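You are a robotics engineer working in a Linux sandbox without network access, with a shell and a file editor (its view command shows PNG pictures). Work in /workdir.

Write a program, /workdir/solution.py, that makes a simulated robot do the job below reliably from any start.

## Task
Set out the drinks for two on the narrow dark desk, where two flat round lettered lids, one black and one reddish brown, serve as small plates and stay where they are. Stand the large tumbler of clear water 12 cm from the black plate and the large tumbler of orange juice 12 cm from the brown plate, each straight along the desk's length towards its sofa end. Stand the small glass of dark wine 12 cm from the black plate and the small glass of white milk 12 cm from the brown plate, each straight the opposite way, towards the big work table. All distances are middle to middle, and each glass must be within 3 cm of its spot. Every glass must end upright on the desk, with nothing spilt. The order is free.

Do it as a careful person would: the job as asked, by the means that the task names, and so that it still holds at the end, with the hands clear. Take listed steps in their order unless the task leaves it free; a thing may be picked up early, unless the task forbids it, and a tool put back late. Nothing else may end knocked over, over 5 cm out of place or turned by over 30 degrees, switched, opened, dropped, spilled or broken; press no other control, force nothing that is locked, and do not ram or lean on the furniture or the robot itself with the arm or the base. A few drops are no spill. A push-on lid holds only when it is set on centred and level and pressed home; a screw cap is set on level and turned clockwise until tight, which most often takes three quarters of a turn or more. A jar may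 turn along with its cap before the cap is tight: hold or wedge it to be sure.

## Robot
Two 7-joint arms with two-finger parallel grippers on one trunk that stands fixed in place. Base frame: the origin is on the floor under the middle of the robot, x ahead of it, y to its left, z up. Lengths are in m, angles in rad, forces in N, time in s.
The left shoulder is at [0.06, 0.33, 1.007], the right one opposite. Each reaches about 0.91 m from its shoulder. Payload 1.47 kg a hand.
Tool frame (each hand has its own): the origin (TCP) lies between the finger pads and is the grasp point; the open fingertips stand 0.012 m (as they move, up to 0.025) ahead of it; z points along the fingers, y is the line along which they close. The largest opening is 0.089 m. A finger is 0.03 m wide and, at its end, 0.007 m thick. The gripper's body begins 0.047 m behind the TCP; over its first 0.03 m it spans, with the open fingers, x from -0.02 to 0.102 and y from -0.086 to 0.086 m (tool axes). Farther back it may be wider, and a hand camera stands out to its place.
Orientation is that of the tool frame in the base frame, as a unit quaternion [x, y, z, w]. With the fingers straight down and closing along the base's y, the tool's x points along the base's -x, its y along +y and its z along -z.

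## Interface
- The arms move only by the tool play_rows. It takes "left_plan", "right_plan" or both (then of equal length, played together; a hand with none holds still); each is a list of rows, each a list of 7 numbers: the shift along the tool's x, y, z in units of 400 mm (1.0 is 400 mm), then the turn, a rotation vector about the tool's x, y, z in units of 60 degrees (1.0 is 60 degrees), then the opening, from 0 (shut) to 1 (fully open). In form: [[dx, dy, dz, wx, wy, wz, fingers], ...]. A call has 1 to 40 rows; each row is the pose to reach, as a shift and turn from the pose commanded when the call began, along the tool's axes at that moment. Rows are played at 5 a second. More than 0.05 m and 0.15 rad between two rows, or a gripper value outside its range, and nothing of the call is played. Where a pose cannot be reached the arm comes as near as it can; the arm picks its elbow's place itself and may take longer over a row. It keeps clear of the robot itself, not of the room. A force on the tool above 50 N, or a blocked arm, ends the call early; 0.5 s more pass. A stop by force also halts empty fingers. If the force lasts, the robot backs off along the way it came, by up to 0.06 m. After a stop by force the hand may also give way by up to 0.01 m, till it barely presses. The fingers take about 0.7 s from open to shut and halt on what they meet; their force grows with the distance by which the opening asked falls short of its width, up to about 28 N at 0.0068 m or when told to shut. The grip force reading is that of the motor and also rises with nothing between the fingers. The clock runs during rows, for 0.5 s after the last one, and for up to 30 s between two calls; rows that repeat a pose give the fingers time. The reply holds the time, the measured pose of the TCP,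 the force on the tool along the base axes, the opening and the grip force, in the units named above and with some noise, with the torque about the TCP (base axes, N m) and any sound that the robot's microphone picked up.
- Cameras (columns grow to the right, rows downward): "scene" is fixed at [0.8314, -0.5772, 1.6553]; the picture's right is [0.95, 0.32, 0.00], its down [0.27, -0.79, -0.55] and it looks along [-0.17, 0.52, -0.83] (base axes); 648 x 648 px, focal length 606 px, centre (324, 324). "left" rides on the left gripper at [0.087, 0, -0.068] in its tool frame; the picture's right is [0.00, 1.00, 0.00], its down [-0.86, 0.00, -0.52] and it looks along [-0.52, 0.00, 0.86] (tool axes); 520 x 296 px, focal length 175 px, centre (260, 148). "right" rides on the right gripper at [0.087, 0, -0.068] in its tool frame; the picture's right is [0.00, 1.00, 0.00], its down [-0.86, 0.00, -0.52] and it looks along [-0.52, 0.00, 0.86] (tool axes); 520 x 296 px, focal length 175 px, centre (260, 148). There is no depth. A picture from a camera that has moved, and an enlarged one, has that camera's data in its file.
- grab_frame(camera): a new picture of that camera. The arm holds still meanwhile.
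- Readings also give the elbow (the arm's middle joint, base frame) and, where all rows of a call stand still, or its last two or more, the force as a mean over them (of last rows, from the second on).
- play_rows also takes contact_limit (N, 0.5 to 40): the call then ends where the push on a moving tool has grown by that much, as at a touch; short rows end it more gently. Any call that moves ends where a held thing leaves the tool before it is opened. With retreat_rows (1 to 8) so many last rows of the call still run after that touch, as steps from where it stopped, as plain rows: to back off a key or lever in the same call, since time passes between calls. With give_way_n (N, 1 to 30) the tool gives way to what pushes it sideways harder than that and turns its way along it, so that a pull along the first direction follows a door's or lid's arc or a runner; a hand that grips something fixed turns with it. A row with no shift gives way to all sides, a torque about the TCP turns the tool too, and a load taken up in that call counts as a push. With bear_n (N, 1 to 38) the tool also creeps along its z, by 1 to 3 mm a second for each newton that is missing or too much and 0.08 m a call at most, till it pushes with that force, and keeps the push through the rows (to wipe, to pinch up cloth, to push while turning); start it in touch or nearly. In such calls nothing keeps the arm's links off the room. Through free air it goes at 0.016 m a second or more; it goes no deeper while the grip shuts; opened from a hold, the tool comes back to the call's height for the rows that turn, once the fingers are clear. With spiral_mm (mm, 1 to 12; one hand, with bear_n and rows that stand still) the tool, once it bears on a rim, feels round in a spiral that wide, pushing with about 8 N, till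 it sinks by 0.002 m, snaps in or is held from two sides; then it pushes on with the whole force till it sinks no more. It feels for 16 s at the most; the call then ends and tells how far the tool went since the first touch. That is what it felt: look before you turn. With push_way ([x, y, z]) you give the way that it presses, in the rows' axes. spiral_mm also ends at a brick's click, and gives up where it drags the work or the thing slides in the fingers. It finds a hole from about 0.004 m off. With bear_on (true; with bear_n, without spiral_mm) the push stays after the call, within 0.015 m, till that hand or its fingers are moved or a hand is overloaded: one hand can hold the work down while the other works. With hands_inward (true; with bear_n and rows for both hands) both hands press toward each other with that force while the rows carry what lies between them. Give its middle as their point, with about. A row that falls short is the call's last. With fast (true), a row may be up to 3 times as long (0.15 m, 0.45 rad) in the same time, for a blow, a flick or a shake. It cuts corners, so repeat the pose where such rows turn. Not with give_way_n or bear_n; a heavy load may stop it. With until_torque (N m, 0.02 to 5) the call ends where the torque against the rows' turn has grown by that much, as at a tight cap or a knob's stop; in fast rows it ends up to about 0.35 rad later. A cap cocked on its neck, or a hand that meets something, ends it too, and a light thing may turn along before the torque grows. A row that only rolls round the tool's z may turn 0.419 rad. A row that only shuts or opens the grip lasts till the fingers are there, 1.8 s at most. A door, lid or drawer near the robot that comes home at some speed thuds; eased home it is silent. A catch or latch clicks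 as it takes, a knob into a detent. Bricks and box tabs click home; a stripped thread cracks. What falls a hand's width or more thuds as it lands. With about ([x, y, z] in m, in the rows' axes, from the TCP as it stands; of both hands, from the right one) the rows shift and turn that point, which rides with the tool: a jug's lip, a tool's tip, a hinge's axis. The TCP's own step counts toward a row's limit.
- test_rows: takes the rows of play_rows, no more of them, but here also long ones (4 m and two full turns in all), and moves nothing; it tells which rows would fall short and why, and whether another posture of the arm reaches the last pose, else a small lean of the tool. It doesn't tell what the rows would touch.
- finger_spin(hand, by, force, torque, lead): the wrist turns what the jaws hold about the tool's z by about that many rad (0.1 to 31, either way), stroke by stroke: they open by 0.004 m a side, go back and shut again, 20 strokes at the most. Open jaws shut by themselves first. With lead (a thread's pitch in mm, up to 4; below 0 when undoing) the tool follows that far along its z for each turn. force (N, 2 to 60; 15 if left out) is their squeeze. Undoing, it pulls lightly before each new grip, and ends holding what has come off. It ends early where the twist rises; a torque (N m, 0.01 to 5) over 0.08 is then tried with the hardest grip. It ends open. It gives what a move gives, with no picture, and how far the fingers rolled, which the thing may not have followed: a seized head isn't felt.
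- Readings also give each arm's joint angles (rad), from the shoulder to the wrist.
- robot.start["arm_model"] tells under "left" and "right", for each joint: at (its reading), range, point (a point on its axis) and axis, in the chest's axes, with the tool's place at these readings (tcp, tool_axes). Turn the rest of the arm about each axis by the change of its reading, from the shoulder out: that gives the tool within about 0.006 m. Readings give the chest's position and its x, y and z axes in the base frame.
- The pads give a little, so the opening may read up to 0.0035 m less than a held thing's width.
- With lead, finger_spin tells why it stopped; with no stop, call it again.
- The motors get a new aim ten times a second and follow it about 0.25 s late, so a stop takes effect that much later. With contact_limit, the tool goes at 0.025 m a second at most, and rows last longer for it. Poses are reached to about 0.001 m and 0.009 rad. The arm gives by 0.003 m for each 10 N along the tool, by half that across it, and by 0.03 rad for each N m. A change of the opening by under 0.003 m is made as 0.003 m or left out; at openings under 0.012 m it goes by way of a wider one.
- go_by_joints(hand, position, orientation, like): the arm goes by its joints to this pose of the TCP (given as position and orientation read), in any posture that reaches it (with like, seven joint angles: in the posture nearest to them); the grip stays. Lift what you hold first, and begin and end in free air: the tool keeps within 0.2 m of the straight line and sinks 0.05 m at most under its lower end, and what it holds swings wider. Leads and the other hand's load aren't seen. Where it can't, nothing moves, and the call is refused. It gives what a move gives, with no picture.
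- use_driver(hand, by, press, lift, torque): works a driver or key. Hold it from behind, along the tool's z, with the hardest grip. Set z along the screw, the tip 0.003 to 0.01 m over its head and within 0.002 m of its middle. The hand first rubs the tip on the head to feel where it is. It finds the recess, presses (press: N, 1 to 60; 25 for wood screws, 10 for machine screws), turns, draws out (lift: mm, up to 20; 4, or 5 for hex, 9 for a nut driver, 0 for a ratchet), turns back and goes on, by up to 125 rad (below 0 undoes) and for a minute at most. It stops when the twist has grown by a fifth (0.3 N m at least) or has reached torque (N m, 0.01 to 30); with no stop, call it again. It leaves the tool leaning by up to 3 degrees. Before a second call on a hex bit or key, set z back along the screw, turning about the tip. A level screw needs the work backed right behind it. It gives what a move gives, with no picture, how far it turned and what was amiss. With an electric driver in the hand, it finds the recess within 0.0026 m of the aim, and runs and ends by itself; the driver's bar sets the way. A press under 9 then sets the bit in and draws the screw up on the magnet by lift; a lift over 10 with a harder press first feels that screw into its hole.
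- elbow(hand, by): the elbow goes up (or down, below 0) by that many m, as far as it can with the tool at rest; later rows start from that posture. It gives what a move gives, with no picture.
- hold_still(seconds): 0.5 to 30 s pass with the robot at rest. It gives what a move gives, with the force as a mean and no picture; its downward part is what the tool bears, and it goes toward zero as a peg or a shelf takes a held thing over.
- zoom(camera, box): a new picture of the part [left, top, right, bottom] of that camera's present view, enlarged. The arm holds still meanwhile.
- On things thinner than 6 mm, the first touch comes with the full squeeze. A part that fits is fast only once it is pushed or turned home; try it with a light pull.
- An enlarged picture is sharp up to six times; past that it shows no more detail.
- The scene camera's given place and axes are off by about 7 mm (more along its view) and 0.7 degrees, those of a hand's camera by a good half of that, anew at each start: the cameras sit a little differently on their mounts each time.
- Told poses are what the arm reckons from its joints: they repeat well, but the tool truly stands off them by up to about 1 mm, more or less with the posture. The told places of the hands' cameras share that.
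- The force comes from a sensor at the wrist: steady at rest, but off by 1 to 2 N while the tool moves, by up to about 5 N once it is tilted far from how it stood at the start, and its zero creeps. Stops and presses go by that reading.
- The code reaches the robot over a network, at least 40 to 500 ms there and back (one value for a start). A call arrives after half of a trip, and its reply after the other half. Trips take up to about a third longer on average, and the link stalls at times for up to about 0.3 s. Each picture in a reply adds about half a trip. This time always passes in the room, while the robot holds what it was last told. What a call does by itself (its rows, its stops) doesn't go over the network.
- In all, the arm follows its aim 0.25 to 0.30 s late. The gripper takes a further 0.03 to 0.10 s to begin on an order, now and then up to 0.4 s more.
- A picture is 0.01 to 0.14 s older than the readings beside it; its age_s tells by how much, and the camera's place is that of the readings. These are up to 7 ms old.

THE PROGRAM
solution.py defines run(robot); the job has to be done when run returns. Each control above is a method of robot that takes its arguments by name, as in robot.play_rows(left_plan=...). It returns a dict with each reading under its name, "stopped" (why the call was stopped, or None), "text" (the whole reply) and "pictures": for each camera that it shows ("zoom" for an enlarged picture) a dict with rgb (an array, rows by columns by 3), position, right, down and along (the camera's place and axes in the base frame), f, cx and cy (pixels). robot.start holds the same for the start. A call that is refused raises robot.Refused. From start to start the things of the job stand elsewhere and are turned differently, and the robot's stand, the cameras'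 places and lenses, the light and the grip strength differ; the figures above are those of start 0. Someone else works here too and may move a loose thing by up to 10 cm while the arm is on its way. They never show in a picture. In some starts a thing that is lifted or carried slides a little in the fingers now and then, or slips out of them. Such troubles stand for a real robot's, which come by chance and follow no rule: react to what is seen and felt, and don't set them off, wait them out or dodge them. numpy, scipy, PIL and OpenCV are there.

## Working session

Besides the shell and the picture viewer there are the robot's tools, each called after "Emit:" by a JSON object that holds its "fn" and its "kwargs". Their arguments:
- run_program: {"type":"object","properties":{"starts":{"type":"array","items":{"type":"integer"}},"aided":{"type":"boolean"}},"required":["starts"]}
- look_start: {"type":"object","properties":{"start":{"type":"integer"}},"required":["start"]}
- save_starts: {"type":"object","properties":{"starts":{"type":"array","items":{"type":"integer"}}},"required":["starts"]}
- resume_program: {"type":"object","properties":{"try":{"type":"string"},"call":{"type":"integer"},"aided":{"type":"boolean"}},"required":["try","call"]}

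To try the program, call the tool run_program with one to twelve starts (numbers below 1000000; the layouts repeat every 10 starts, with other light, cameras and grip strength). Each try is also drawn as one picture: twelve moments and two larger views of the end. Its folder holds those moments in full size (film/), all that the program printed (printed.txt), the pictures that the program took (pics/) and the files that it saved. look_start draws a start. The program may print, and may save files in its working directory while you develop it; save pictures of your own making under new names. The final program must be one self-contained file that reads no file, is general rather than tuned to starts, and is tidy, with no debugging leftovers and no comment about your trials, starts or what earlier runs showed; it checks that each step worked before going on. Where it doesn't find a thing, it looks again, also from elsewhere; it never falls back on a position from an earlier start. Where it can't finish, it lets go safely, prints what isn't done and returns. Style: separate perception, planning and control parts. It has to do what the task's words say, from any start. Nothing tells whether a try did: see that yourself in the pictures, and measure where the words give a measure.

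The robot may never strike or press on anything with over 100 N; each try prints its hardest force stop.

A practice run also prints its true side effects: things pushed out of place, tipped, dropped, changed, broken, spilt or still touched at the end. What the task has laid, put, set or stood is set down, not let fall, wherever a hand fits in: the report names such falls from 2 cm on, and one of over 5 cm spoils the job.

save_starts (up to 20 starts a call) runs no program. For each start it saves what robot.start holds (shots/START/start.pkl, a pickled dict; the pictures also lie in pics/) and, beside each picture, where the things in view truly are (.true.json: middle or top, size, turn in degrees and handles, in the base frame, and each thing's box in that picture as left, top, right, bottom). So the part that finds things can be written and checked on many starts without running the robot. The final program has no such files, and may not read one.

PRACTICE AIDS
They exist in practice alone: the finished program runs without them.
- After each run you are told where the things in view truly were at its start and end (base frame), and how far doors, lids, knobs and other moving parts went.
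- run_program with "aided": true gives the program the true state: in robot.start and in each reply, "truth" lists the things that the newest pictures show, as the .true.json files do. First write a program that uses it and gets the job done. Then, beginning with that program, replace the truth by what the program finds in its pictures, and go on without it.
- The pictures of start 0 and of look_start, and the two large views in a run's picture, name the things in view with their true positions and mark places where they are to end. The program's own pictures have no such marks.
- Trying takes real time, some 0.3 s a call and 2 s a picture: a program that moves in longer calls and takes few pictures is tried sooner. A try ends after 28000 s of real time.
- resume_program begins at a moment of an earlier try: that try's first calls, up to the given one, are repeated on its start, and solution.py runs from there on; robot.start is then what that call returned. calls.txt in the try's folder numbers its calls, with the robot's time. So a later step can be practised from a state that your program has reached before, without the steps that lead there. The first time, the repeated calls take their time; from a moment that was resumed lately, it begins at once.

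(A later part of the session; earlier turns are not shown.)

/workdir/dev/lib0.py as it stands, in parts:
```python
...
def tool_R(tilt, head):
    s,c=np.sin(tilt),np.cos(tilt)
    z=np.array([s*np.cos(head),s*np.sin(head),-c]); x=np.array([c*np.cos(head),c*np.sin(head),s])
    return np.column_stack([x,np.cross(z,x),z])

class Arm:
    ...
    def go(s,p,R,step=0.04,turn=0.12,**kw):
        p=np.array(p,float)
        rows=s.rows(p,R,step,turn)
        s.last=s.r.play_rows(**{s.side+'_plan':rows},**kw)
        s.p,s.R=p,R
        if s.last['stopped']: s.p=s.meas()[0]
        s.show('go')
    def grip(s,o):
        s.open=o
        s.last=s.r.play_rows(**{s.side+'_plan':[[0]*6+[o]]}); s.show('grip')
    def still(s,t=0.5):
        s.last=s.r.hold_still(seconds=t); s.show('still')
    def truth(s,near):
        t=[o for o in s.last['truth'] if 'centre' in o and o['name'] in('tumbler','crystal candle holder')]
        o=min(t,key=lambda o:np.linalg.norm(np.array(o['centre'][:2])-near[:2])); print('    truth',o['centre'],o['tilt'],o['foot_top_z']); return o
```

View /workdir/dev/a.png

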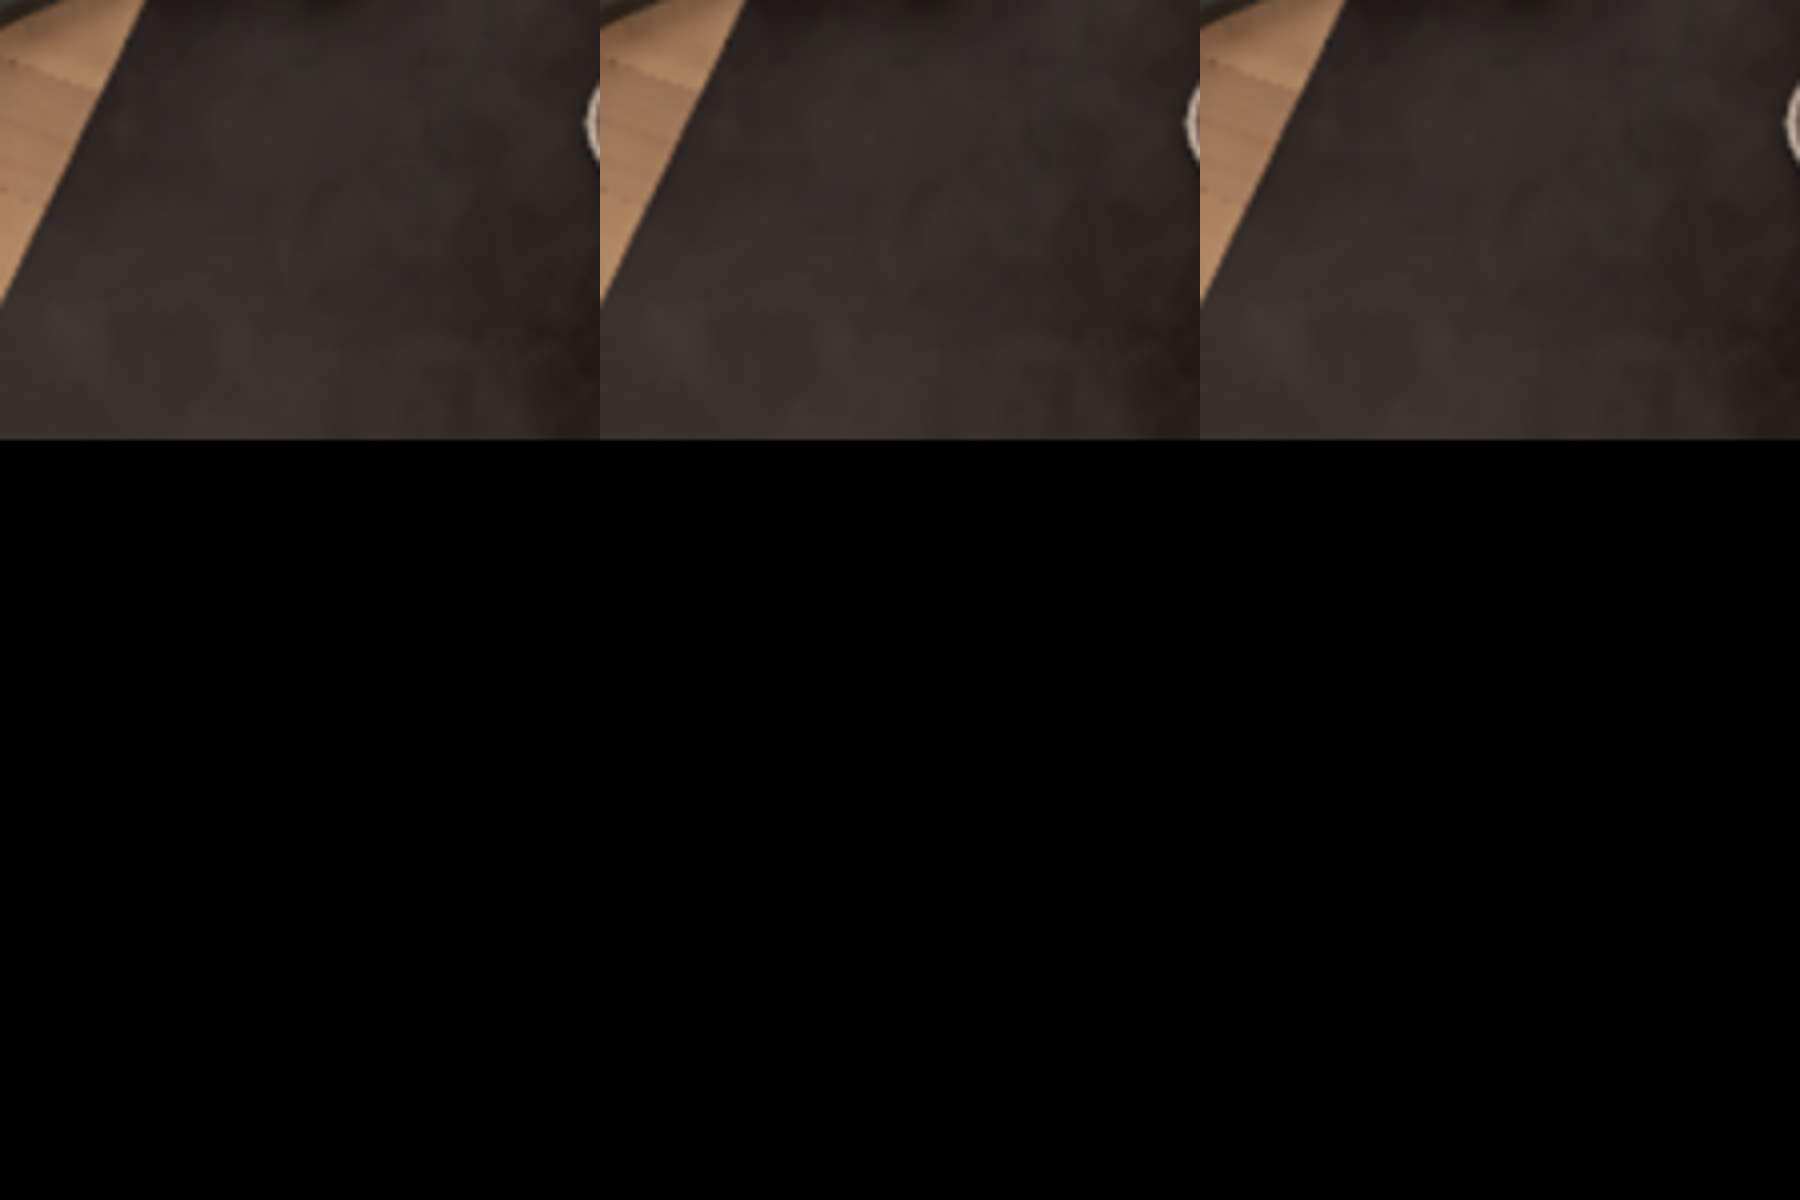

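Emit:
{"fn": "run_program", "kwargs": {"starts": [0,10], "aided": true}}

```text
start 0: the program ran to its end; ended at 48 s after 34 calls; force stops 0; side effects: none; picture: runs/003_start0/film.png
truly, at the start (base frame, m): tumbler middle [0.637, 0.023, 0.786], turned 69.0 degrees; narrow desk top top [0.73, 0.0, 0.74], turned 180.0 degrees; tumbler middle [0.621, -0.171, 0.786], turned -59.0 degrees; crystal candle holder middle [0.608, 0.278, 0.769], turned -82.0 degrees; crystal candle holder middle [0.821, 0.034, 0.769], turned -177.0 degrees; desk drawer middle [0.676, -0.151, 0.673], slid to 0.0 (shut 0.0, open 0.3)
truly, at the end (base frame, m): tumbler middle [0.637, 0.023, 0.786], turned 69.0 degrees; narrow desk top top [0.73, 0.0, 0.74], turned 180.0 degrees; tumbler middle [0.621, -0.17, 0.786], turned -59.0 degrees; crystal candle holder middle [0.608, 0.278, 0.769], turned -82.0 degrees; crystal candle holder middle [0.821, 0.034, 0.769], turned -177.0 degrees; desk drawer middle [0.676, -0.151, 0.673], slid to 0.0 (shut 0.0, open 0.3); wax tin lid middle [0.84, -0.297, 0.744], turned 180.0 degrees
truly, parts that move: desk drawer slides from 0 (shut) to 300 (open) mm: 0 at the start, 0 to 0 on the way, 0 at the end
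0.1706, 0.8448] F [1.1, 0.3, -4.6] [1.15, 0.26, -4.55] M [-0.02, 0.04, 0.01] w 0.078 27.9 None
    truth [0.62, -0.17, 0.815] 0 [0.769, 0.861]
go t 27.6 p [0.6204, -0.1706, 0.8652] F [1.0, 0.2, -4.5] None M [0.0, 0.05, 0.01] w 0.078 27.4 None
    truth [0.62, -0.17, 0.835] 0 [0.789, 0.882]
still t 28.9 p [0.6203, -0.1706, 0.8648] F [0.8, 0.3, -4.6] [1.0, 0.21, -4.56] M [-0.02, 0.03, 0.0] w 0.078 28.0 None
    truth [0.62, -0.17, 0.835] 0 [0.789, 0.881]
go t 31.1 p [0.6205, -0.1702, 0.8245] F [1.2, 0.2, -4.5] None M [-0.01, 0.06, 0.02] w 0.078 28.2 None
still t 32.3 p [0.6204, -0.1702, 0.8247] F [1.3, 0.2, -4.3] [1.22, 0.29, -4.42] M [-0.02, 0.09, 0.02] w 0.078 28.3 None
    truth [0.62, -0.17, 0.795] 0 [0.749, 0.841]
go t 33.3 p [0.6213, -0.1701, 0.819] F [1.3, 0.1, -4.9] None M [0.01, 0.05, 0.03] w 0.078 27.6 None
still t 34.6 p [0.6211, -0.1701, 0.819] F [1.3, 0.1, -4.8] [1.38, 0.04, -4.72] M [0.01, 0.05, 0.03] w 0.078 27.8 None
    truth [0.621, -0.169, 0.789] 0 [0.743, 0.835]
go t 35.6 p [0.6212, -0.17, 0.8171] F [1.2, -0.2, -4.8] None M [0.04, 0.05, 0.05] w 0.078 27.4 None
still t 36.8 p [0.6212, -0.17, 0.8171] F [1.2, -0.1, -4.6] [1.2, -0.1, -4.68] M [0.03, 0.07, 0.05] w 0.078 28.0 None
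    truth [0.621, -0.169, 0.787] 0 [0.741, 0.833]
go t 37.8 p [0.621, -0.1703, 0.8157] F [1.0, -0.1, -2.4] None M [0.0, 0.18, 0.05] w 0.078 28.2 None
still t 39.1 p [0.621, -0.1703, 0.8157] F [1.9, 0.1, -1.7] [1.76, 0.08, -2.05] M [0.01, 0.11, 0.03] w 0.078 28.0 None
    truth [0.621, -0.17, 0.786] 0 [0.74, 0.832]
go t 40.1 p [0.621, -0.1703, 0.8157] F [-0.1, -0.5, 2.2] None M [0.0, 0.13, 0.05] w 0.078 27.4 None
still t 41.3 p [0.621, -0.1703, 0.8157] F [0.1, -0.4, 2.0] [0.11, -0.44, 1.98] M [-0.01, 0.12, 0.04] w 0.078 27.2 None
    truth [0.621, -0.17, 0.786] 0 [0.74, 0.832]
go t 42.3 p [0.6212, -0.1703, 0.8157] F [-1.7, -0.5, 5.4] None M [-0.06, 0.06, 0.05] w 0.078 27.5 None
still t 43.6 p [0.6212, -0.1703, 0.8157] F [-1.4, -1.0, 4.9] [-1.28, -0.94, 4.9] M [0.01, 0.05, 0.03] w 0.078 28.1 None
    truth [0.621, -0.17, 0.786] 0 [0.74, 0.832]
grip t 45.6 p [0.6211, -0.1703, 0.8159] F [1.2, 0.0, -1.0] [1.2, -0.04, -1.47] M [0.02, 0.03, 0.05] w 0.0889 0.0 None
still t 46.9 p [0.621, -0.1703, 0.8157] F [1.0, 0.0, -1.0] [1.21, -0.02, -0.92] M [0.03, 0.02, 0.04] w 0.0889 0.1 None
    truth [0.621, -0.17, 0.786] 0 [0.74, 0.832]
go t 48.2 p [0.5524, -0.1902, 0.8857] F [0.4, -0.4, -0.4] None M [0.05, 0.0, 0.08] w 0.0889 0.1 None
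    truth [0.621, -0.17, 0.786] 0 [0.74, 0.832]

start 10: the program ran to its end; ended at 46 s after 34 calls; force stops 0; side effects: none; picture: runs/003_start10/film.png
truly, at the start (base frame, m): tumbler middle [0.637, 0.023, 0.786], turned 69.0 degrees; narrow desk top top [0.73, 0.0, 0.74], turned -180.0 degrees; tumbler middle [0.621, -0.171, 0.786], turned -59.0 degrees; crystal candle holder middle [0.608, 0.278, 0.769], turned -82.0 degrees; crystal candle holder middle [0.821, 0.034, 0.769], turned -177.0 degrees; desk drawer middle [0.676, -0.15, 0.673], slid to 0.0 (shut 0.0, open 0.3)
truly, at the end (base frame, m): tumbler middle [0.637, 0.023, 0.786], turned 69.0 degrees; narrow desk top top [0.73, 0.0, 0.74], turned -180.0 degrees; tumbler middle [0.621, -0.171, 0.786], turned -59.0 degrees; crystal candle holder middle [0.608, 0.278, 0.769], turned -82.0 degrees; crystal candle holder middle [0.821, 0.034, 0.769], turned -177.0 degrees; desk drawer middle [0.676, -0.15, 0.673], slid to 0.0 (shut 0.0, open 0.3); wax tin lid middle [0.84, -0.297, 0.744], turned -180.0 degrees
truly, parts that move: desk drawer slides from 0 (shut) to 300 (open) mm: 0 at the start, 0 to 0 on the way, 0 at the end
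.05, -0.05] w 0.0776 23.9 None
    truth [0.621, -0.171, 0.815] 0 [0.769, 0.861]
go t 26.4 p [0.6206, -0.1708, 0.8645] F [-0.2, 0.3, -3.7] None M [-0.01, 0.02, -0.05] w 0.0776 24.0 None
    truth [0.621, -0.171, 0.835] 0 [0.789, 0.881]
still t 27.6 p [0.6207, -0.1708, 0.8644] F [-0.3, 0.4, -3.8] [-0.19, 0.33, -3.71] M [-0.02, 0.01, -0.06] w 0.0776 23.4 None
    truth [0.621, -0.171, 0.835] 0 [0.789, 0.881]
go t 29.6 p [0.621, -0.1704, 0.8242] F [-0.3, 0.3, -3.8] None M [-0.01, 0.01, -0.04] w 0.0776 24.1 None
still t 30.8 p [0.6209, -0.1706, 0.8245] F [-0.1, 0.2, -3.5] [-0.24, 0.25, -3.56] M [0.0, 0.04, -0.04] w 0.0776 23.4 None
    truth [0.621, -0.171, 0.795] 0 [0.749, 0.841]
go t 31.8 p [0.6205, -0.1713, 0.8188] F [-0.3, 0.2, -3.7] None M [-0.01, 0.02, -0.03] w 0.0776 23.8 None
still t 32.9 p [0.6206, -0.1714, 0.8188] F [-0.3, 0.2, -3.5] [-0.23, 0.17, -3.52] M [-0.02, 0.03, -0.04] w 0.0776 24.1 None
    truth [0.621, -0.171, 0.79] 0 [0.743, 0.836]
go t 33.8 p [0.6208, -0.1713, 0.8164] F [0.0, 0.3, -3.6] None M [-0.04, 0.07, -0.03] w 0.0776 23.9 None
still t 35.1 p [0.6208, -0.1712, 0.8167] F [-0.2, 0.2, -3.5] [-0.26, 0.26, -3.59] M [-0.02, 0.03, -0.03] w 0.0776 23.1 None
    truth [0.621, -0.171, 0.788] 0 [0.741, 0.834]
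go t 36.0 p [0.6213, -0.1712, 0.8152] F [-0.3, 0.6, -2.4] None M [-0.07, 0.05, -0.06] w 0.0776 23.4 None
still t 37.1 p [0.6213, -0.1712, 0.8152] F [0.0, 0.7, -1.7] [-0.11, 0.69, -2.04] M [-0.08, 0.05, -0.05] w 0.0776 23.3 None
    truth [0.621, -0.171, 0.786] 0 [0.74, 0.832]
go t 38.1 p [0.6213, -0.171, 0.8151] F [-1.1, 1.0, 1.4] None M [-0.15, 0.06, -0.06] w 0.0776 24.0 None
still t 39.3 p [0.6213, -0.171, 0.8151] F [-0.1, 1.4, 3.0] [-0.44, 1.31, 2.57] M [-0.15, 0.06, -0.06] w 0.0776 23.9 None
    truth [0.621, -0.171, 0.786] 0 [0.74, 0.832]
go t 40.2 p [0.6214, -0.171, 0.815] F [-1.7, 0.5, 6.3] None M [-0.11, 0.08, 0.0] w 0.0781 23.8 None
still t 41.4 p [0.6214, -0.171, 0.815] F [-1.6, 0.7, 6.1] [-1.54, 0.68, 6.15] M [-0.12, 0.06, -0.02] w 0.0781 24.1 None
    truth [0.621, -0.171, 0.786] 0 [0.74, 0.832]
grip t 43.4 p [0.621, -0.1713, 0.8153] F [-0.3, 0.4, 0.6] [-0.22, 0.5, -0.07] M [-0.06, 0.05, -0.06] w 0.0888 0.0 None
still t 44.5 p [0.621, -0.1713, 0.8151] F [-0.3, 0.3, 0.3] [-0.31, 0.39, 0.41] M [-0.04, 0.03, -0.03] w 0.0888 0.0 None
    truth [0.621, -0.171, 0.786] 0 [0.74, 0.832]
go t 45.9 p [0.5523, -0.191, 0.8855] F [-0.3, 0.1, 0.4] None M [-0.02, 0.03, -0.03] w 0.0888 0.1 None
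    truth [0.621, -0.171, 0.786] 0 [0.74, 0.832]
```

```bash
cd /workdir; cp dev/lib0.py solution.py; cat >> solution.py <<'EOF'
def look(robot,side,target,half):
    f=robot.grab_frame(camera=side)['pictures'][side]
    d=np.array(target)-f['position']; z=d@f['along']
    u=f['cx']+f['f']*(d@f['right'])/z; v=f['cy']+f['f']*(d@f['down'])/z; h=f['f']*half/z
    b=[int(max(0,u-h)),int(max(0,v-h)),int(min(520,u+h)),int(min(296,v+h))]
    robot.zoom(camera=side,box=b)
def run(robot):
    a=Arm(robot,'right'); b=Arm(robot,'left')
    a.go([0.45,-0.25,1.0],tool_R(0,np.pi/2))
    a.go([0.50,-0.25,1.0],tool_R(0,0.3))
    b.go([0.45,0.25,1.0],tool_R(0,np.pi/2))
    b.go([0.50,0.3,1.0],tool_R(0,0.0))
    # left hand side-on, looked at by right camera
    b.go([0.60,0.15,1.05],tool_R(np.radians(45),0))
    a.go([0.50,-0.12,1.05],tool_R(np.radians(70),np.radians(80)))
    robot.grab_frame(camera='right')
    robot.grab_frame(camera='scene')
    a.go([0.50,-0.12,1.03],tool_R(np.radians(100),np.radians(80)))
    robot.grab_frame(camera='right')
    pickle.dump((a.last,b.last),open('poses.pkl','wb'))
    look(robot,'right',[0.53,0.15,1.12],0.13)
    b.go([0.50,0.40,1.05],tool_R(np.radians(45),0))
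    a.go([0.50,-0.25,1.0],tool_R(np.radians(45),0.3))
    for arm,side,g in ((a,'right',[0.558,0.079,0.77]),(a,'right',[0.636,-0.101,0.79]),(b,'left',[0.619,0.35,0.77])):
        g=np.array(g); sh=np.array([0.06,0.33 if side=='left' else -0.33])
        head=np.arctan2(g[1]-sh[1],g[0]-sh[0])
        R=tool_R(np.radians(45),head)
        p=np.array([g[0],g[1],0.815 if g[2]>0.78 else 0.776])
        arm.go(p-0.08*R[:,2]+[0,0,0.08],R)
        arm.go(p-0.07*R[:,2],R)
        look(robot,side,g,0.06)
        if g[2]<0.78:
            arm.go(p,R,step=0.01,contact_limit=5); arm.still(); 
            look(robot,side,g,0.06)
            arm.grip(0); arm.still(); arm.truth(p)
            arm.go(p+[0,0,0.025],R,step=0.01); arm.still(); arm.truth(p)
            look(robot,side,g+[0,0,0.025],0.06)
            look(robot,'scene',g,0.08) if 0 else None
            arm.go(p-[0,0,0.01],R,step=0.003,contact_limit=3); arm.still(); arm.truth(p)
            arm.grip(1); arm.still()
        arm.go(p-0.07*R[:,2],R)
        arm.go(p-0.08*R[:,2]+[0,0,0.12],R)
        R2=tool_R(np.radians(75),head)
        q=p-np.array([np.cos(head),np.sin(head),0])*0.07; q[2]=0.86
        arm.go(q+[0,0,0.05],R2)
        look(robot,side,g,0.07)
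        arm.go(p-0.08*R[:,2]+[0,0,0.12],R)
EOF
```

```text
(no output)
```

Emit:
{"fn": "run_program", "kwargs": {"starts": [7], "aided": true}}

```text
start 7: the program crashed; ended at 81 s after 52 calls; force stops 0; side effects: none; picture: runs/004_start7/film.png
truly, at the start (base frame, m): tumbler middle [0.814, 0.195, 0.786], turned 29.0 degrees; narrow desk top top [0.73, 0.05, 0.74], turned -180.0 degrees; tumbler middle [0.636, -0.101, 0.786], turned 12.0 degrees; crystal candle holder middle [0.619, 0.35, 0.769], turned 104.0 degrees; crystal candle holder middle [0.558, 0.079, 0.769], turned 74.0 degrees; desk drawer middle [0.676, -0.1, 0.673], slid to 0.0 (shut 0.0, open 0.3); wax tin lid middle [0.772, -0.224, 0.744], turned -180.0 degrees
truly, at the end (base frame, m): tumbler middle [0.814, 0.195, 0.786], turned 29.0 degrees; narrow desk top top [0.73, 0.05, 0.74], turned -180.0 degrees; tumbler middle [0.636, -0.101, 0.786], turned 12.0 degrees; crystal candle holder middle [0.619, 0.35, 0.769], turned 104.0 degrees; crystal candle holder middle [0.557, 0.079, 0.769], turned 74.0 degrees; wax tin lid middle [0.772, -0.224, 0.744], turned -180.0 degrees; desk drawer middle [0.676, -0.1, 0.673], slid to 0.0 (shut 0.0, open 0.3)
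truly, parts that move: desk drawer slides from 0 (shut) to 300 (open) mm: 0 at the start, 0 to 0 on the way, 0 at the end
pped in row 11 (right hand): the force on the tool changed by as much as was asked; the commanded pose now lies on the row's line, as far along as the tool got
still t 50.7 p [0.5579, 0.0788, 0.7754] F [0.2, -0.6, -0.2] [0.29, -0.55, -0.19] M [0.03, -0.04, -0.01] w 0.0615 27.6 None
    truth [0.557, 0.079, 0.769] 0 [0.74, 0.798]
grip t 52.0 p [0.5579, 0.0788, 0.7754] F [-0.3, -0.2, 0.0] [-0.21, -0.24, 0.0] M [0.0, -0.02, 0.0] w 0.0887 0.1 None
still t 53.4 p [0.5579, 0.0788, 0.7754] F [-0.3, -0.2, 0.0] [-0.28, -0.18, 0.06] M [0.0, -0.02, 0.01] w 0.0887 0.1 None
go t 54.9 p [0.5192, 0.0475, 0.8259] F [0.2, 0.1, 0.1] None M [-0.04, 0.04, 0.01] w 0.0887 0.0 None
go t 57.2 p [0.5144, 0.0433, 0.9527] F [0.2, -0.1, -0.1] None M [-0.01, 0.03, 0.02] w 0.0887 0.0 None
go t 60.2 p [0.5036, 0.0352, 0.9104] F [-0.1, 0.1, -0.1] None M [-0.03, 0.02, 0.01] w 0.0887 0.1 None
go t 63.6 p [0.5139, 0.0436, 0.9535] F [-0.1, 0.1, 0.1] None M [-0.04, 0.01, -0.01] w 0.0887 0.1 None
go t 65.7 p [0.5831, -0.1221, 0.9518] F [0.3, 0.2, 0.1] None M [-0.06, 0.04, -0.01] w 0.0887 0.0 None
go t 67.3 p [0.5897, -0.1189, 0.8654] F [-0.2, 0.3, 0.1] None M [-0.07, -0.02, -0.05] w 0.0887 0.0 None
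go t 69.5 p [0.5897, -0.1187, 0.8644] F [-0.1, 0.2, -0.1] [-0.12, 0.21, -0.04] M [-0.05, -0.03, -0.03] w 0.0887 0.1 None
go t 71.4 p [0.5838, -0.1219, 0.992] F [-0.5, 0.2, -0.3] None M [-0.04, -0.08, -0.05] w 0.0887 0.1 None
go t 73.3 p [0.5711, -0.1267, 0.9111] F [-0.2, 0.3, 0.3] None M [-0.07, 0.02, -0.03] w 0.0887 0.1 None
go t 76.7 p [0.5827, -0.1226, 0.9925] F [0.2, -0.5, 0.0] None M [0.01, 0.01, 0.04] w 0.0887 0.1 None
go t 78.4 p [0.2827, 0.0751, 0.9424] F [0.0, 0.0, 0.1] None M [-0.01, -0.01, 0.02] w 0.0887 0.1 None
go t 80.0 p [0.2976, 0.0204, 0.8757] F [0.2, 0.3, -0.1] None M [-0.05, 0.0, 0.01] w 0.0887 0.0 None
Traceback (most recent call last):
  File "solution.py", line 68, in run
    look(robot,side,g,0.06)
    ~~~~^^^^^^^^^^^^^^^^^^^
  File "solution.py", line 43, in look
    robot.zoom(camera=side,box=b)
    ~~~~~~~~~~^^^^^^^^^^^^^^^^^^^
Refused: 1129 is not a number from 0 to 520
```

```bash
cd /workdir; cut -c1-260 runs/004_start7/printed.txt | head -32; ls runs/004_start7 runs/004_start7/pics; python3 -c "
from PIL import Image
import numpy as np, glob
d='runs/004_start7/pics/'
fs=sorted(glob.glob(d+'*.png'))[3:]
fs=[f for f in fs if 'scene' not in f]
ims=[np.array(Image.open(f).convert('RGB')) for f in fs]
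print([(f[-14:],i.shape) for f,i in zip(fs,ims)])
while len(ims)%4: ims.append(np.zeros_like(ims[0]))
Image.fromarray(np.vstack([np.hstack(ims[i:i+4]) for i in range(0,len(ims),4)])).save('dev/a.png')
"
```

```text
go t 3.6 p [0.4496, -0.2502, 0.9994] F [-0.4, 0.1, -0.3] None M [-0.01, -0.05, 0.0] w 0.0887 0.0 None
go t 6.7 p [0.4998, -0.2504, 1.0003] F [-0.2, 0.0, 0.0] None M [-0.01, -0.02, 0.0] w 0.0887 0.1 None
go t 10.3 p [0.4431, 0.2454, 1.0129] F [-0.2, -0.2, -0.1] None M [0.03, -0.03, 0.0] w 0.0887 0.0 None
go t 11.4 p [0.4431, 0.2454, 1.0128] F [-0.1, -0.3, 0.2] None M [0.04, -0.01, 0.01] w 0.0887 0.1 None
go t 12.5 p [0.4431, 0.2454, 1.0129] F [0.0, -0.1, 0.3] None M [0.01, 0.01, 0.0] w 0.0887 0.1 None
go t 16.3 p [0.4997, -0.1198, 1.0501] F [0.1, -0.1, -0.2] None M [0.03, 0.09, 0.07] w 0.0887 0.0 None
go t 19.4 p [0.4999, -0.1202, 1.0309] F [-0.2, -0.4, 0.3] None M [-0.05, 0.13, 0.07] w 0.0887 0.0 None
go t 23.5 p [0.2196, 0.1133, 1.0836] F [0.2, -0.1, -0.4] None M [0.02, 0.03, 0.0] w 0.0887 0.1 None
go t 26.8 p [0.4995, -0.2502, 0.9996] F [-0.4, 0.0, -0.2] None M [-0.03, -0.08, -0.01] w 0.0887 0.1 None
go t 29.6 p [0.5143, 0.0433, 0.9123] F [0.0, 0.0, 0.0] None M [-0.03, 0.01, 0.01] w 0.0887 0.1 None
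go t 31.3 p [0.5203, 0.0473, 0.8254] F [-0.5, 0.1, -0.1] None M [-0.04, -0.03, -0.02] w 0.0887 0.0 None
go t 36.1 p [0.5581, 0.0794, 0.7753] F [-0.2, -0.1, 0.0] None M [0.0, -0.03, 0.0] w 0.0887 0.1 None
still t 37.5 p [0.558, 0.0792, 0.7755] F [-0.3, 0.0, 0.0] [-0.24, -0.03, 0.0] M [-0.02, -0.02, -0.01] w 0.0887 0.0 None
grip t 40.7 p [0.5574, 0.0788, 0.7753] F [-0.3, 0.0, 0.0] [-0.05, -0.01, 0.15] M [-0.02, -0.01, -0.01] w 0.0615 28.4 None
still t 42.1 p [0.5574, 0.0788, 0.7753] F [-0.5, 0.0, 0.0] [-0.5, 0.09, -0.03] M [-0.01, 0.01, 0.0] w 0.0615 28.2 None
    truth [0.557, 0.079, 0.769] 0 [0.74, 0.798]
go t 43.6 p [0.5577, 0.0784, 0.8011] F [-0.1, 0.4, -1.7] None M [-0.06, 0.0, -0.03] w 0.0615 27.4 None
still t 45.0 p [0.5578, 0.0787, 0.8011] F [-0.2, 0.2, -1.8] [-0.18, 0.26, -1.83] M [-0.03, -0.01, -0.03] w 0.0615 28.3 None
    truth [0.557, 0.079, 0.795] 0 [0.766, 0.824]
go t 49.3 p [0.558, 0.0787, 0.7753] F [0.1, -0.4, -0.3] None M [0.0, -0.02, -0.02] w 0.0615 27.1 stopped in row 11 (right hand): the force on the tool changed by as much as was asked; the commanded pose now lies on the row's line, as far along as the tool got
still t 50.7 p [0.5579, 0.0788, 0.7754] F [0.2, -0.6, -0.2] [0.29, -0.55, -0.19] M [0.03, -0.04, -0.01] w 0.0615 27.6 None
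    truth [0.557, 0.079, 0.769] 0 [0.74, 0.798]
grip t 52.0 p [0.5579, 0.0788, 0.7754] F [-0.3, -0.2, 0.0] [-0.21, -0.24, 0.0] M [0.0, -0.02, 0.0] w 0.0887 0.1 None
still t 53.4 p [0.5579, 0.0788, 0.7754] F [-0.3, -0.2, 0.0] [-0.28, -0.18, 0.06] M [0.0, -0.02, 0.01] w 0.0887 0.1 None
go t 54.9 p [0.5192, 0.0475, 0.8259] F [0.2, 0.1, 0.1] None M [-0.04, 0.04, 0.01] w 0.0887 0.0 None
go t 57.2 p [0.5144, 0.0433, 0.9527] F [0.2, -0.1, -0.1] None M [-0.01, 0.03, 0.02] w 0.0887 0.0 None
go t 60.2 p [0.5036, 0.0352, 0.9104] F [-0.1, 0.1, -0.1] None M [-0.03, 0.02, 0.01] w 0.0887 0.1 None
go t 63.6 p [0.5139, 0.0436, 0.9535] F [-0.1, 0.1, 0.1] None M [-0.04, 0.01, -0.01] w 0.0887 0.1 None
go t 65.7 p [0.5831, -0.1221, 0.9518] F [0.3, 0.2, 0.1] None M [-0.06, 0.04, -0.01] w 0.0887 0.0 None
go t 67.3 p [0.5897, -0.1189, 0.8654] F [-0.2, 0.3, 0.1] None M [-0.07, -0.02, -0.05] w 0.0887 0.0 None
go t 69.5 p [0.5897, -0.1187, 0.8644] F [-0.1, 0.2, -0.1] [-0.12, 0.21, -0.04] M [-0.05, -0.03, -0.03] w 0.0887 0.1 None
go t 71.4 p [0.5838, -0.1219, 0.992] F [-0.5, 0.2, -0.3] None M [-0.04, -0.08, -0.05] w 0.0887 0.1 None
runs/004_start7:
calls.txt
film
film.png
pics
poses.pkl
printed.txt
solution.py

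runs/004_start7/pics:
000_left.json
000_left.png
000_right.json
000_right.png
000_scene.json
000_scene.png
009_right.json
009_right.png
010_scene.json
010_scene.png
012_right.json
012_right.png
013_right.json
013_right.png
014_zoom.json
014_zoom.png
021_right.json
021_right.png
022_zoom.json
022_zoom.png
026_right.json
026_right.png
027_zoom.json
027_zoom.png
033_right.json
033_right.png
034_zoom.json
034_zoom.png
045_right.json
045_right.png
046_zoom.json
046_zoom.png
051_right.json
051_right.png
052_zoom.json
052_zoom.png
057_right.json
057_right.png
058_zoom.json
058_zoom.png
063_left.json
063_left.png
[('/009_right.png', (296, 520, 3)), ('/012_right.png', (296, 520, 3)), ('/013_right.png', (296, 520, 3)), ('s/014_zoom.png', (296, 520, 3)), ('/021_right.png', (296, 520, 3)), ('s/022_zoom.png', (296, 520, 3)), ('/026_right.png', (296, 520, 3)), ('s/027_zoom.png', (296, 520, 3)), ('/033_right.png', (296, 520, 3)), ('s/034_zoom.png', (296, 520, 3)), ('/045_right.png', (296, 520, 3)), ('s/046_zoom.png', (296, 520, 3)), ('/051_right.png', (296, 520, 3)), ('s/052_zoom.png', (296, 520, 3)), ('/057_right.png', (296, 520, 3)), ('s/058_zoom.png', (296, 520, 3)), ('s/063_left.png', (296, 520, 3))]
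```

View /workdir/dev/a.png

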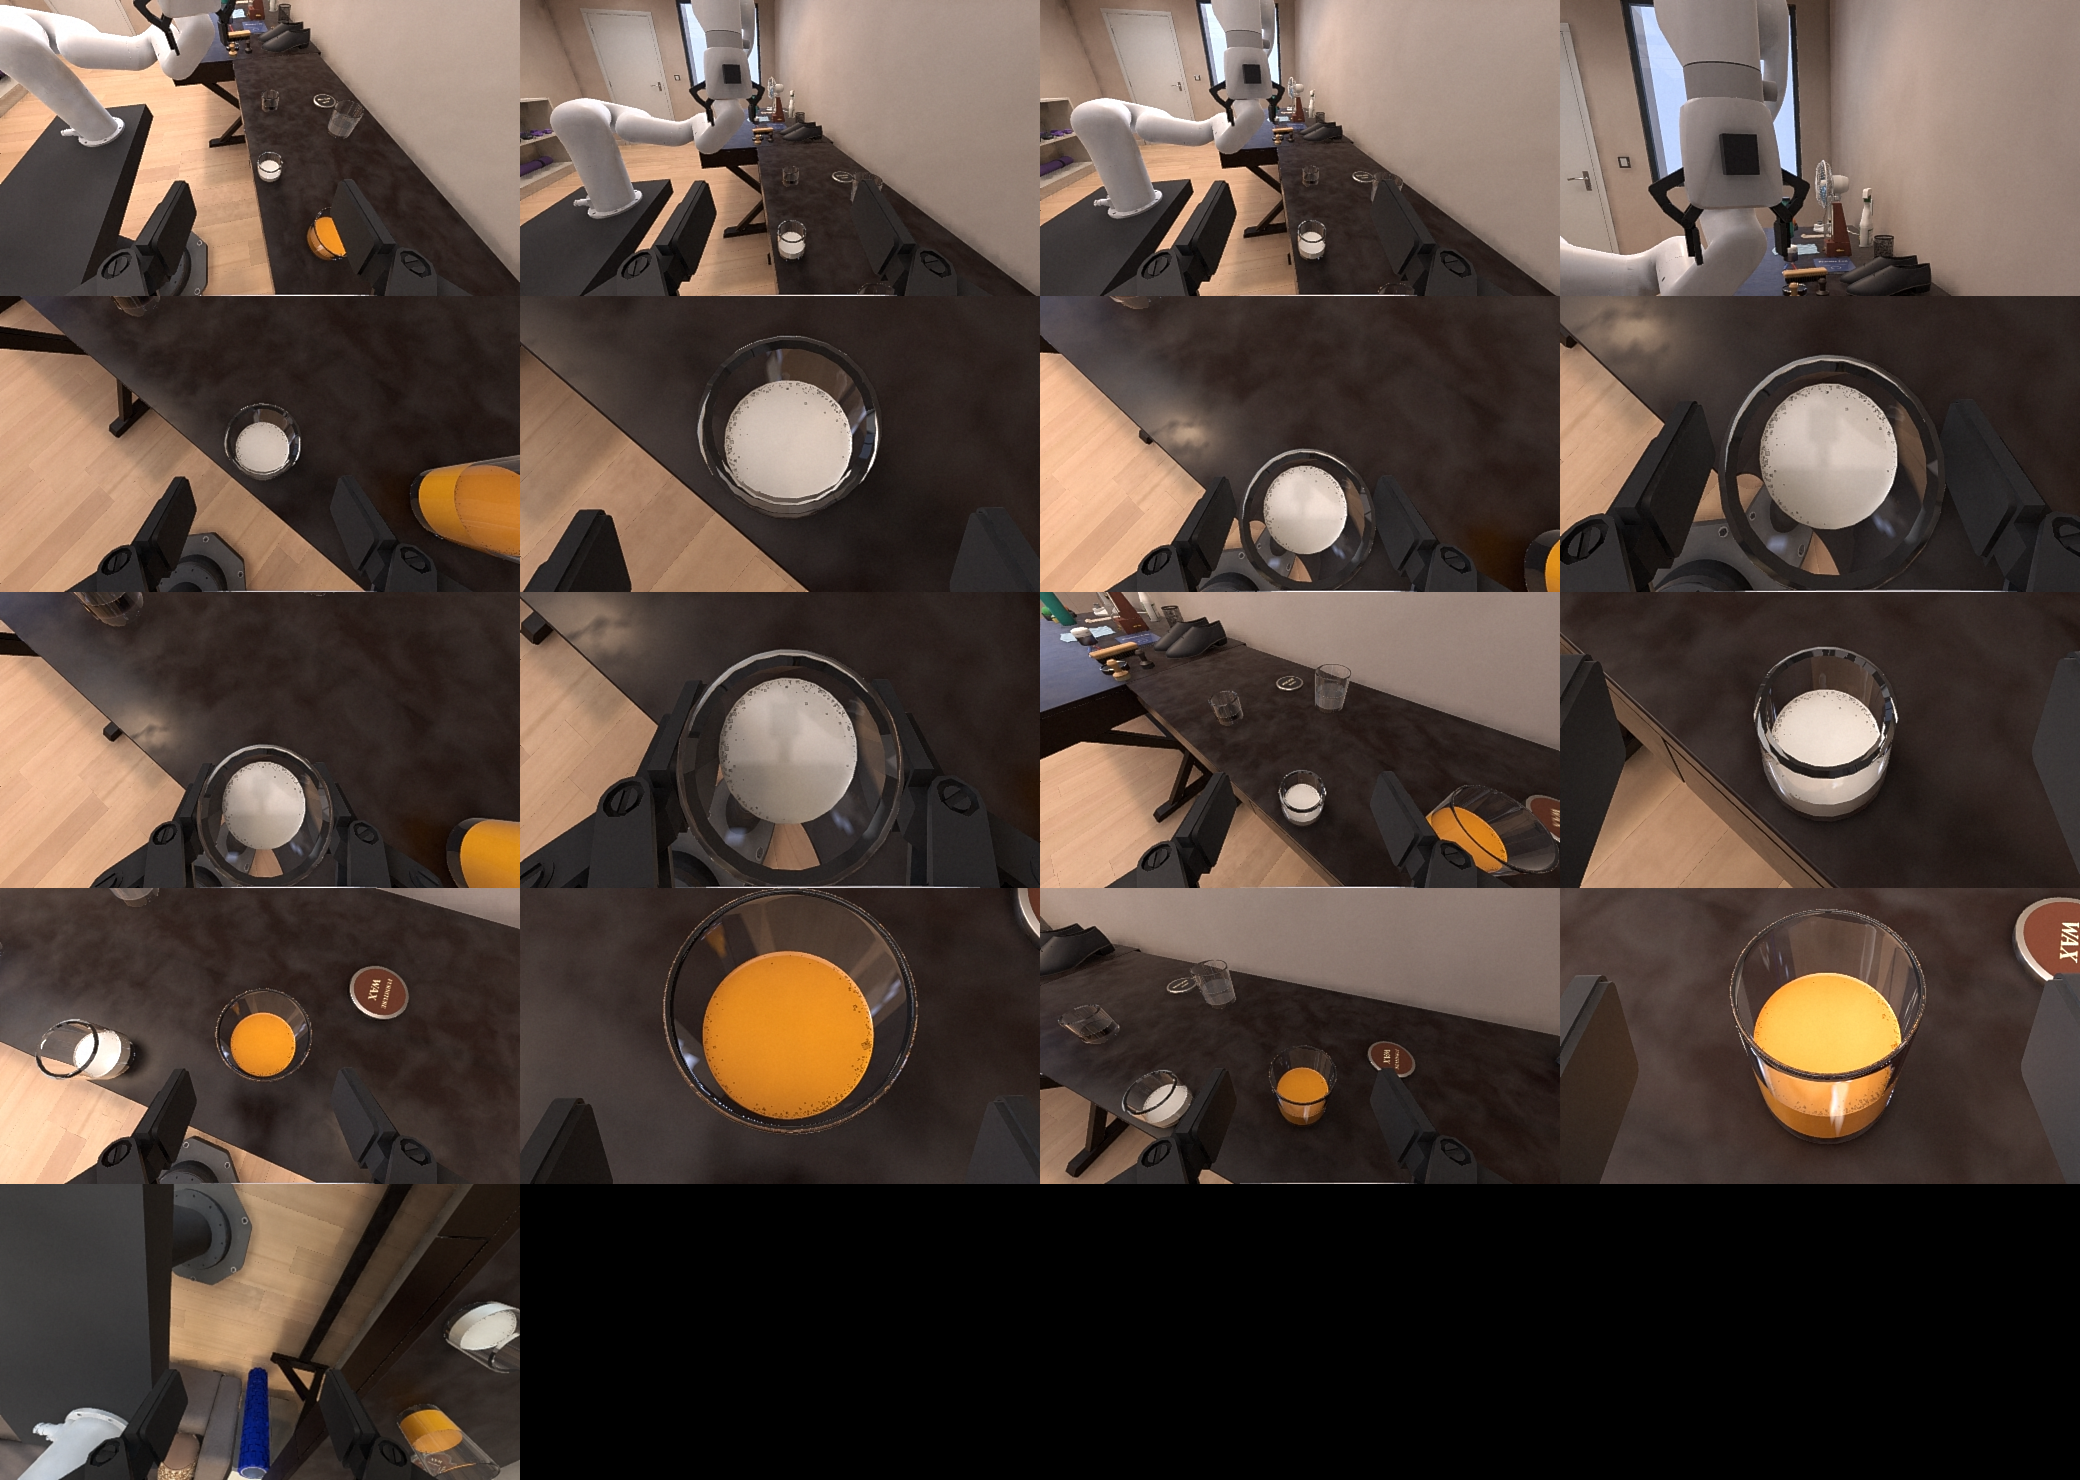

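Emit:
{"fn": "save_starts", "kwargs": {"starts": [20,21,22,23,24,25,26,27,28,29,30,31,32,33,34,35,36,37,38,39]}}

```text
shots/20: start.pkl, pics/000_scene.true.json, pics/000_right.true.json, pics/000_left.true.json
shots/21: start.pkl, pics/000_scene.true.json, pics/000_right.true.json, pics/000_left.true.json
shots/22: start.pkl, pics/000_scene.true.json, pics/000_right.true.json, pics/000_left.true.json
shots/23: start.pkl, pics/000_scene.true.json, pics/000_right.true.json, pics/000_left.true.json
shots/24: start.pkl, pics/000_scene.true.json, pics/000_right.true.json, pics/000_left.true.json
shots/25: start.pkl, pics/000_scene.true.json, pics/000_right.true.json, pics/000_left.true.json
shots/26: start.pkl, pics/000_scene.true.json, pics/000_right.true.json, pics/000_left.true.json
shots/27: start.pkl, pics/000_scene.true.json, pics/000_right.true.json, pics/000_left.true.json
shots/28: start.pkl, pics/000_scene.true.json, pics/000_right.true.json, pics/000_left.true.json
shots/29: start.pkl, pics/000_scene.true.json, pics/000_right.true.json, pics/000_left.true.json
shots/30: start.pkl, pics/000_scene.true.json, pics/000_right.true.json, pics/000_left.true.json
shots/31: start.pkl, pics/000_scene.true.json, pics/000_right.true.json, pics/000_left.true.json
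shots/32: start.pkl, pics/000_scene.true.json, pics/000_right.true.json, pics/000_left.true.json
shots/33: start.pkl, pics/000_scene.true.json, pics/000_right.true.json, pics/000_left.true.json
shots/34: start.pkl, pics/000_scene.true.json, pics/000_right.true.json, pics/000_left.true.json
shots/35: start.pkl, pics/000_scene.true.json, pics/000_right.true.json, pics/000_left.true.json
shots/36: start.pkl, pics/000_scene.true.json, pics/000_right.true.json, pics/000_left.true.json
shots/37: start.pkl, pics/000_scene.true.json, pics/000_right.true.json, pics/000_left.true.json
shots/38: start.pkl, pics/000_scene.true.json, pics/000_right.true.json, pics/000_left.true.json
shots/39: start.pkl, pics/000_scene.true.json, pics/000_right.true.json, pics/000_left.true.json
```

Emit:
{"fn": "save_starts", "kwargs": {"starts": [40,41,42,43,44,45,46,47,48,49,50,51,52,53,54,55,56,57,58,59]}}

```text
shots/40: start.pkl, pics/000_scene.true.json, pics/000_right.true.json, pics/000_left.true.json
shots/41: start.pkl, pics/000_scene.true.json, pics/000_right.true.json, pics/000_left.true.json
shots/42: start.pkl, pics/000_scene.true.json, pics/000_right.true.json, pics/000_left.true.json
shots/43: start.pkl, pics/000_scene.true.json, pics/000_right.true.json, pics/000_left.true.json
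shots/44: start.pkl, pics/000_scene.true.json, pics/000_right.true.json, pics/000_left.true.json
shots/45: start.pkl, pics/000_scene.true.json, pics/000_right.true.json, pics/000_left.true.json
shots/46: start.pkl, pics/000_scene.true.json, pics/000_right.true.json, pics/000_left.true.json
shots/47: start.pkl, pics/000_scene.true.json, pics/000_right.true.json, pics/000_left.true.json
shots/48: start.pkl, pics/000_scene.true.json, pics/000_right.true.json, pics/000_left.true.json
shots/49: start.pkl, pics/000_scene.true.json, pics/000_right.true.json, pics/000_left.true.json
shots/50: start.pkl, pics/000_scene.true.json, pics/000_right.true.json, pics/000_left.true.json
shots/51: start.pkl, pics/000_scene.true.json, pics/000_right.true.json, pics/000_left.true.json
shots/52: start.pkl, pics/000_scene.true.json, pics/000_right.true.json, pics/000_left.true.json
shots/53: start.pkl, pics/000_scene.true.json, pics/000_right.true.json, pics/000_left.true.json
shots/54: start.pkl, pics/000_scene.true.json, pics/000_right.true.json, pics/000_left.true.json
shots/55: start.pkl, pics/000_scene.true.json, pics/000_right.true.json, pics/000_left.true.json
shots/56: start.pkl, pics/000_scene.true.json, pics/000_right.true.json, pics/000_left.true.json
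shots/57: start.pkl, pics/000_scene.true.json, pics/000_right.true.json, pics/000_left.true.json
shots/58: start.pkl, pics/000_scene.true.json, pics/000_right.true.json, pics/000_left.true.json
shots/59: start.pkl, pics/000_scene.true.json, pics/000_right.true.json, pics/000_left.true.json
```

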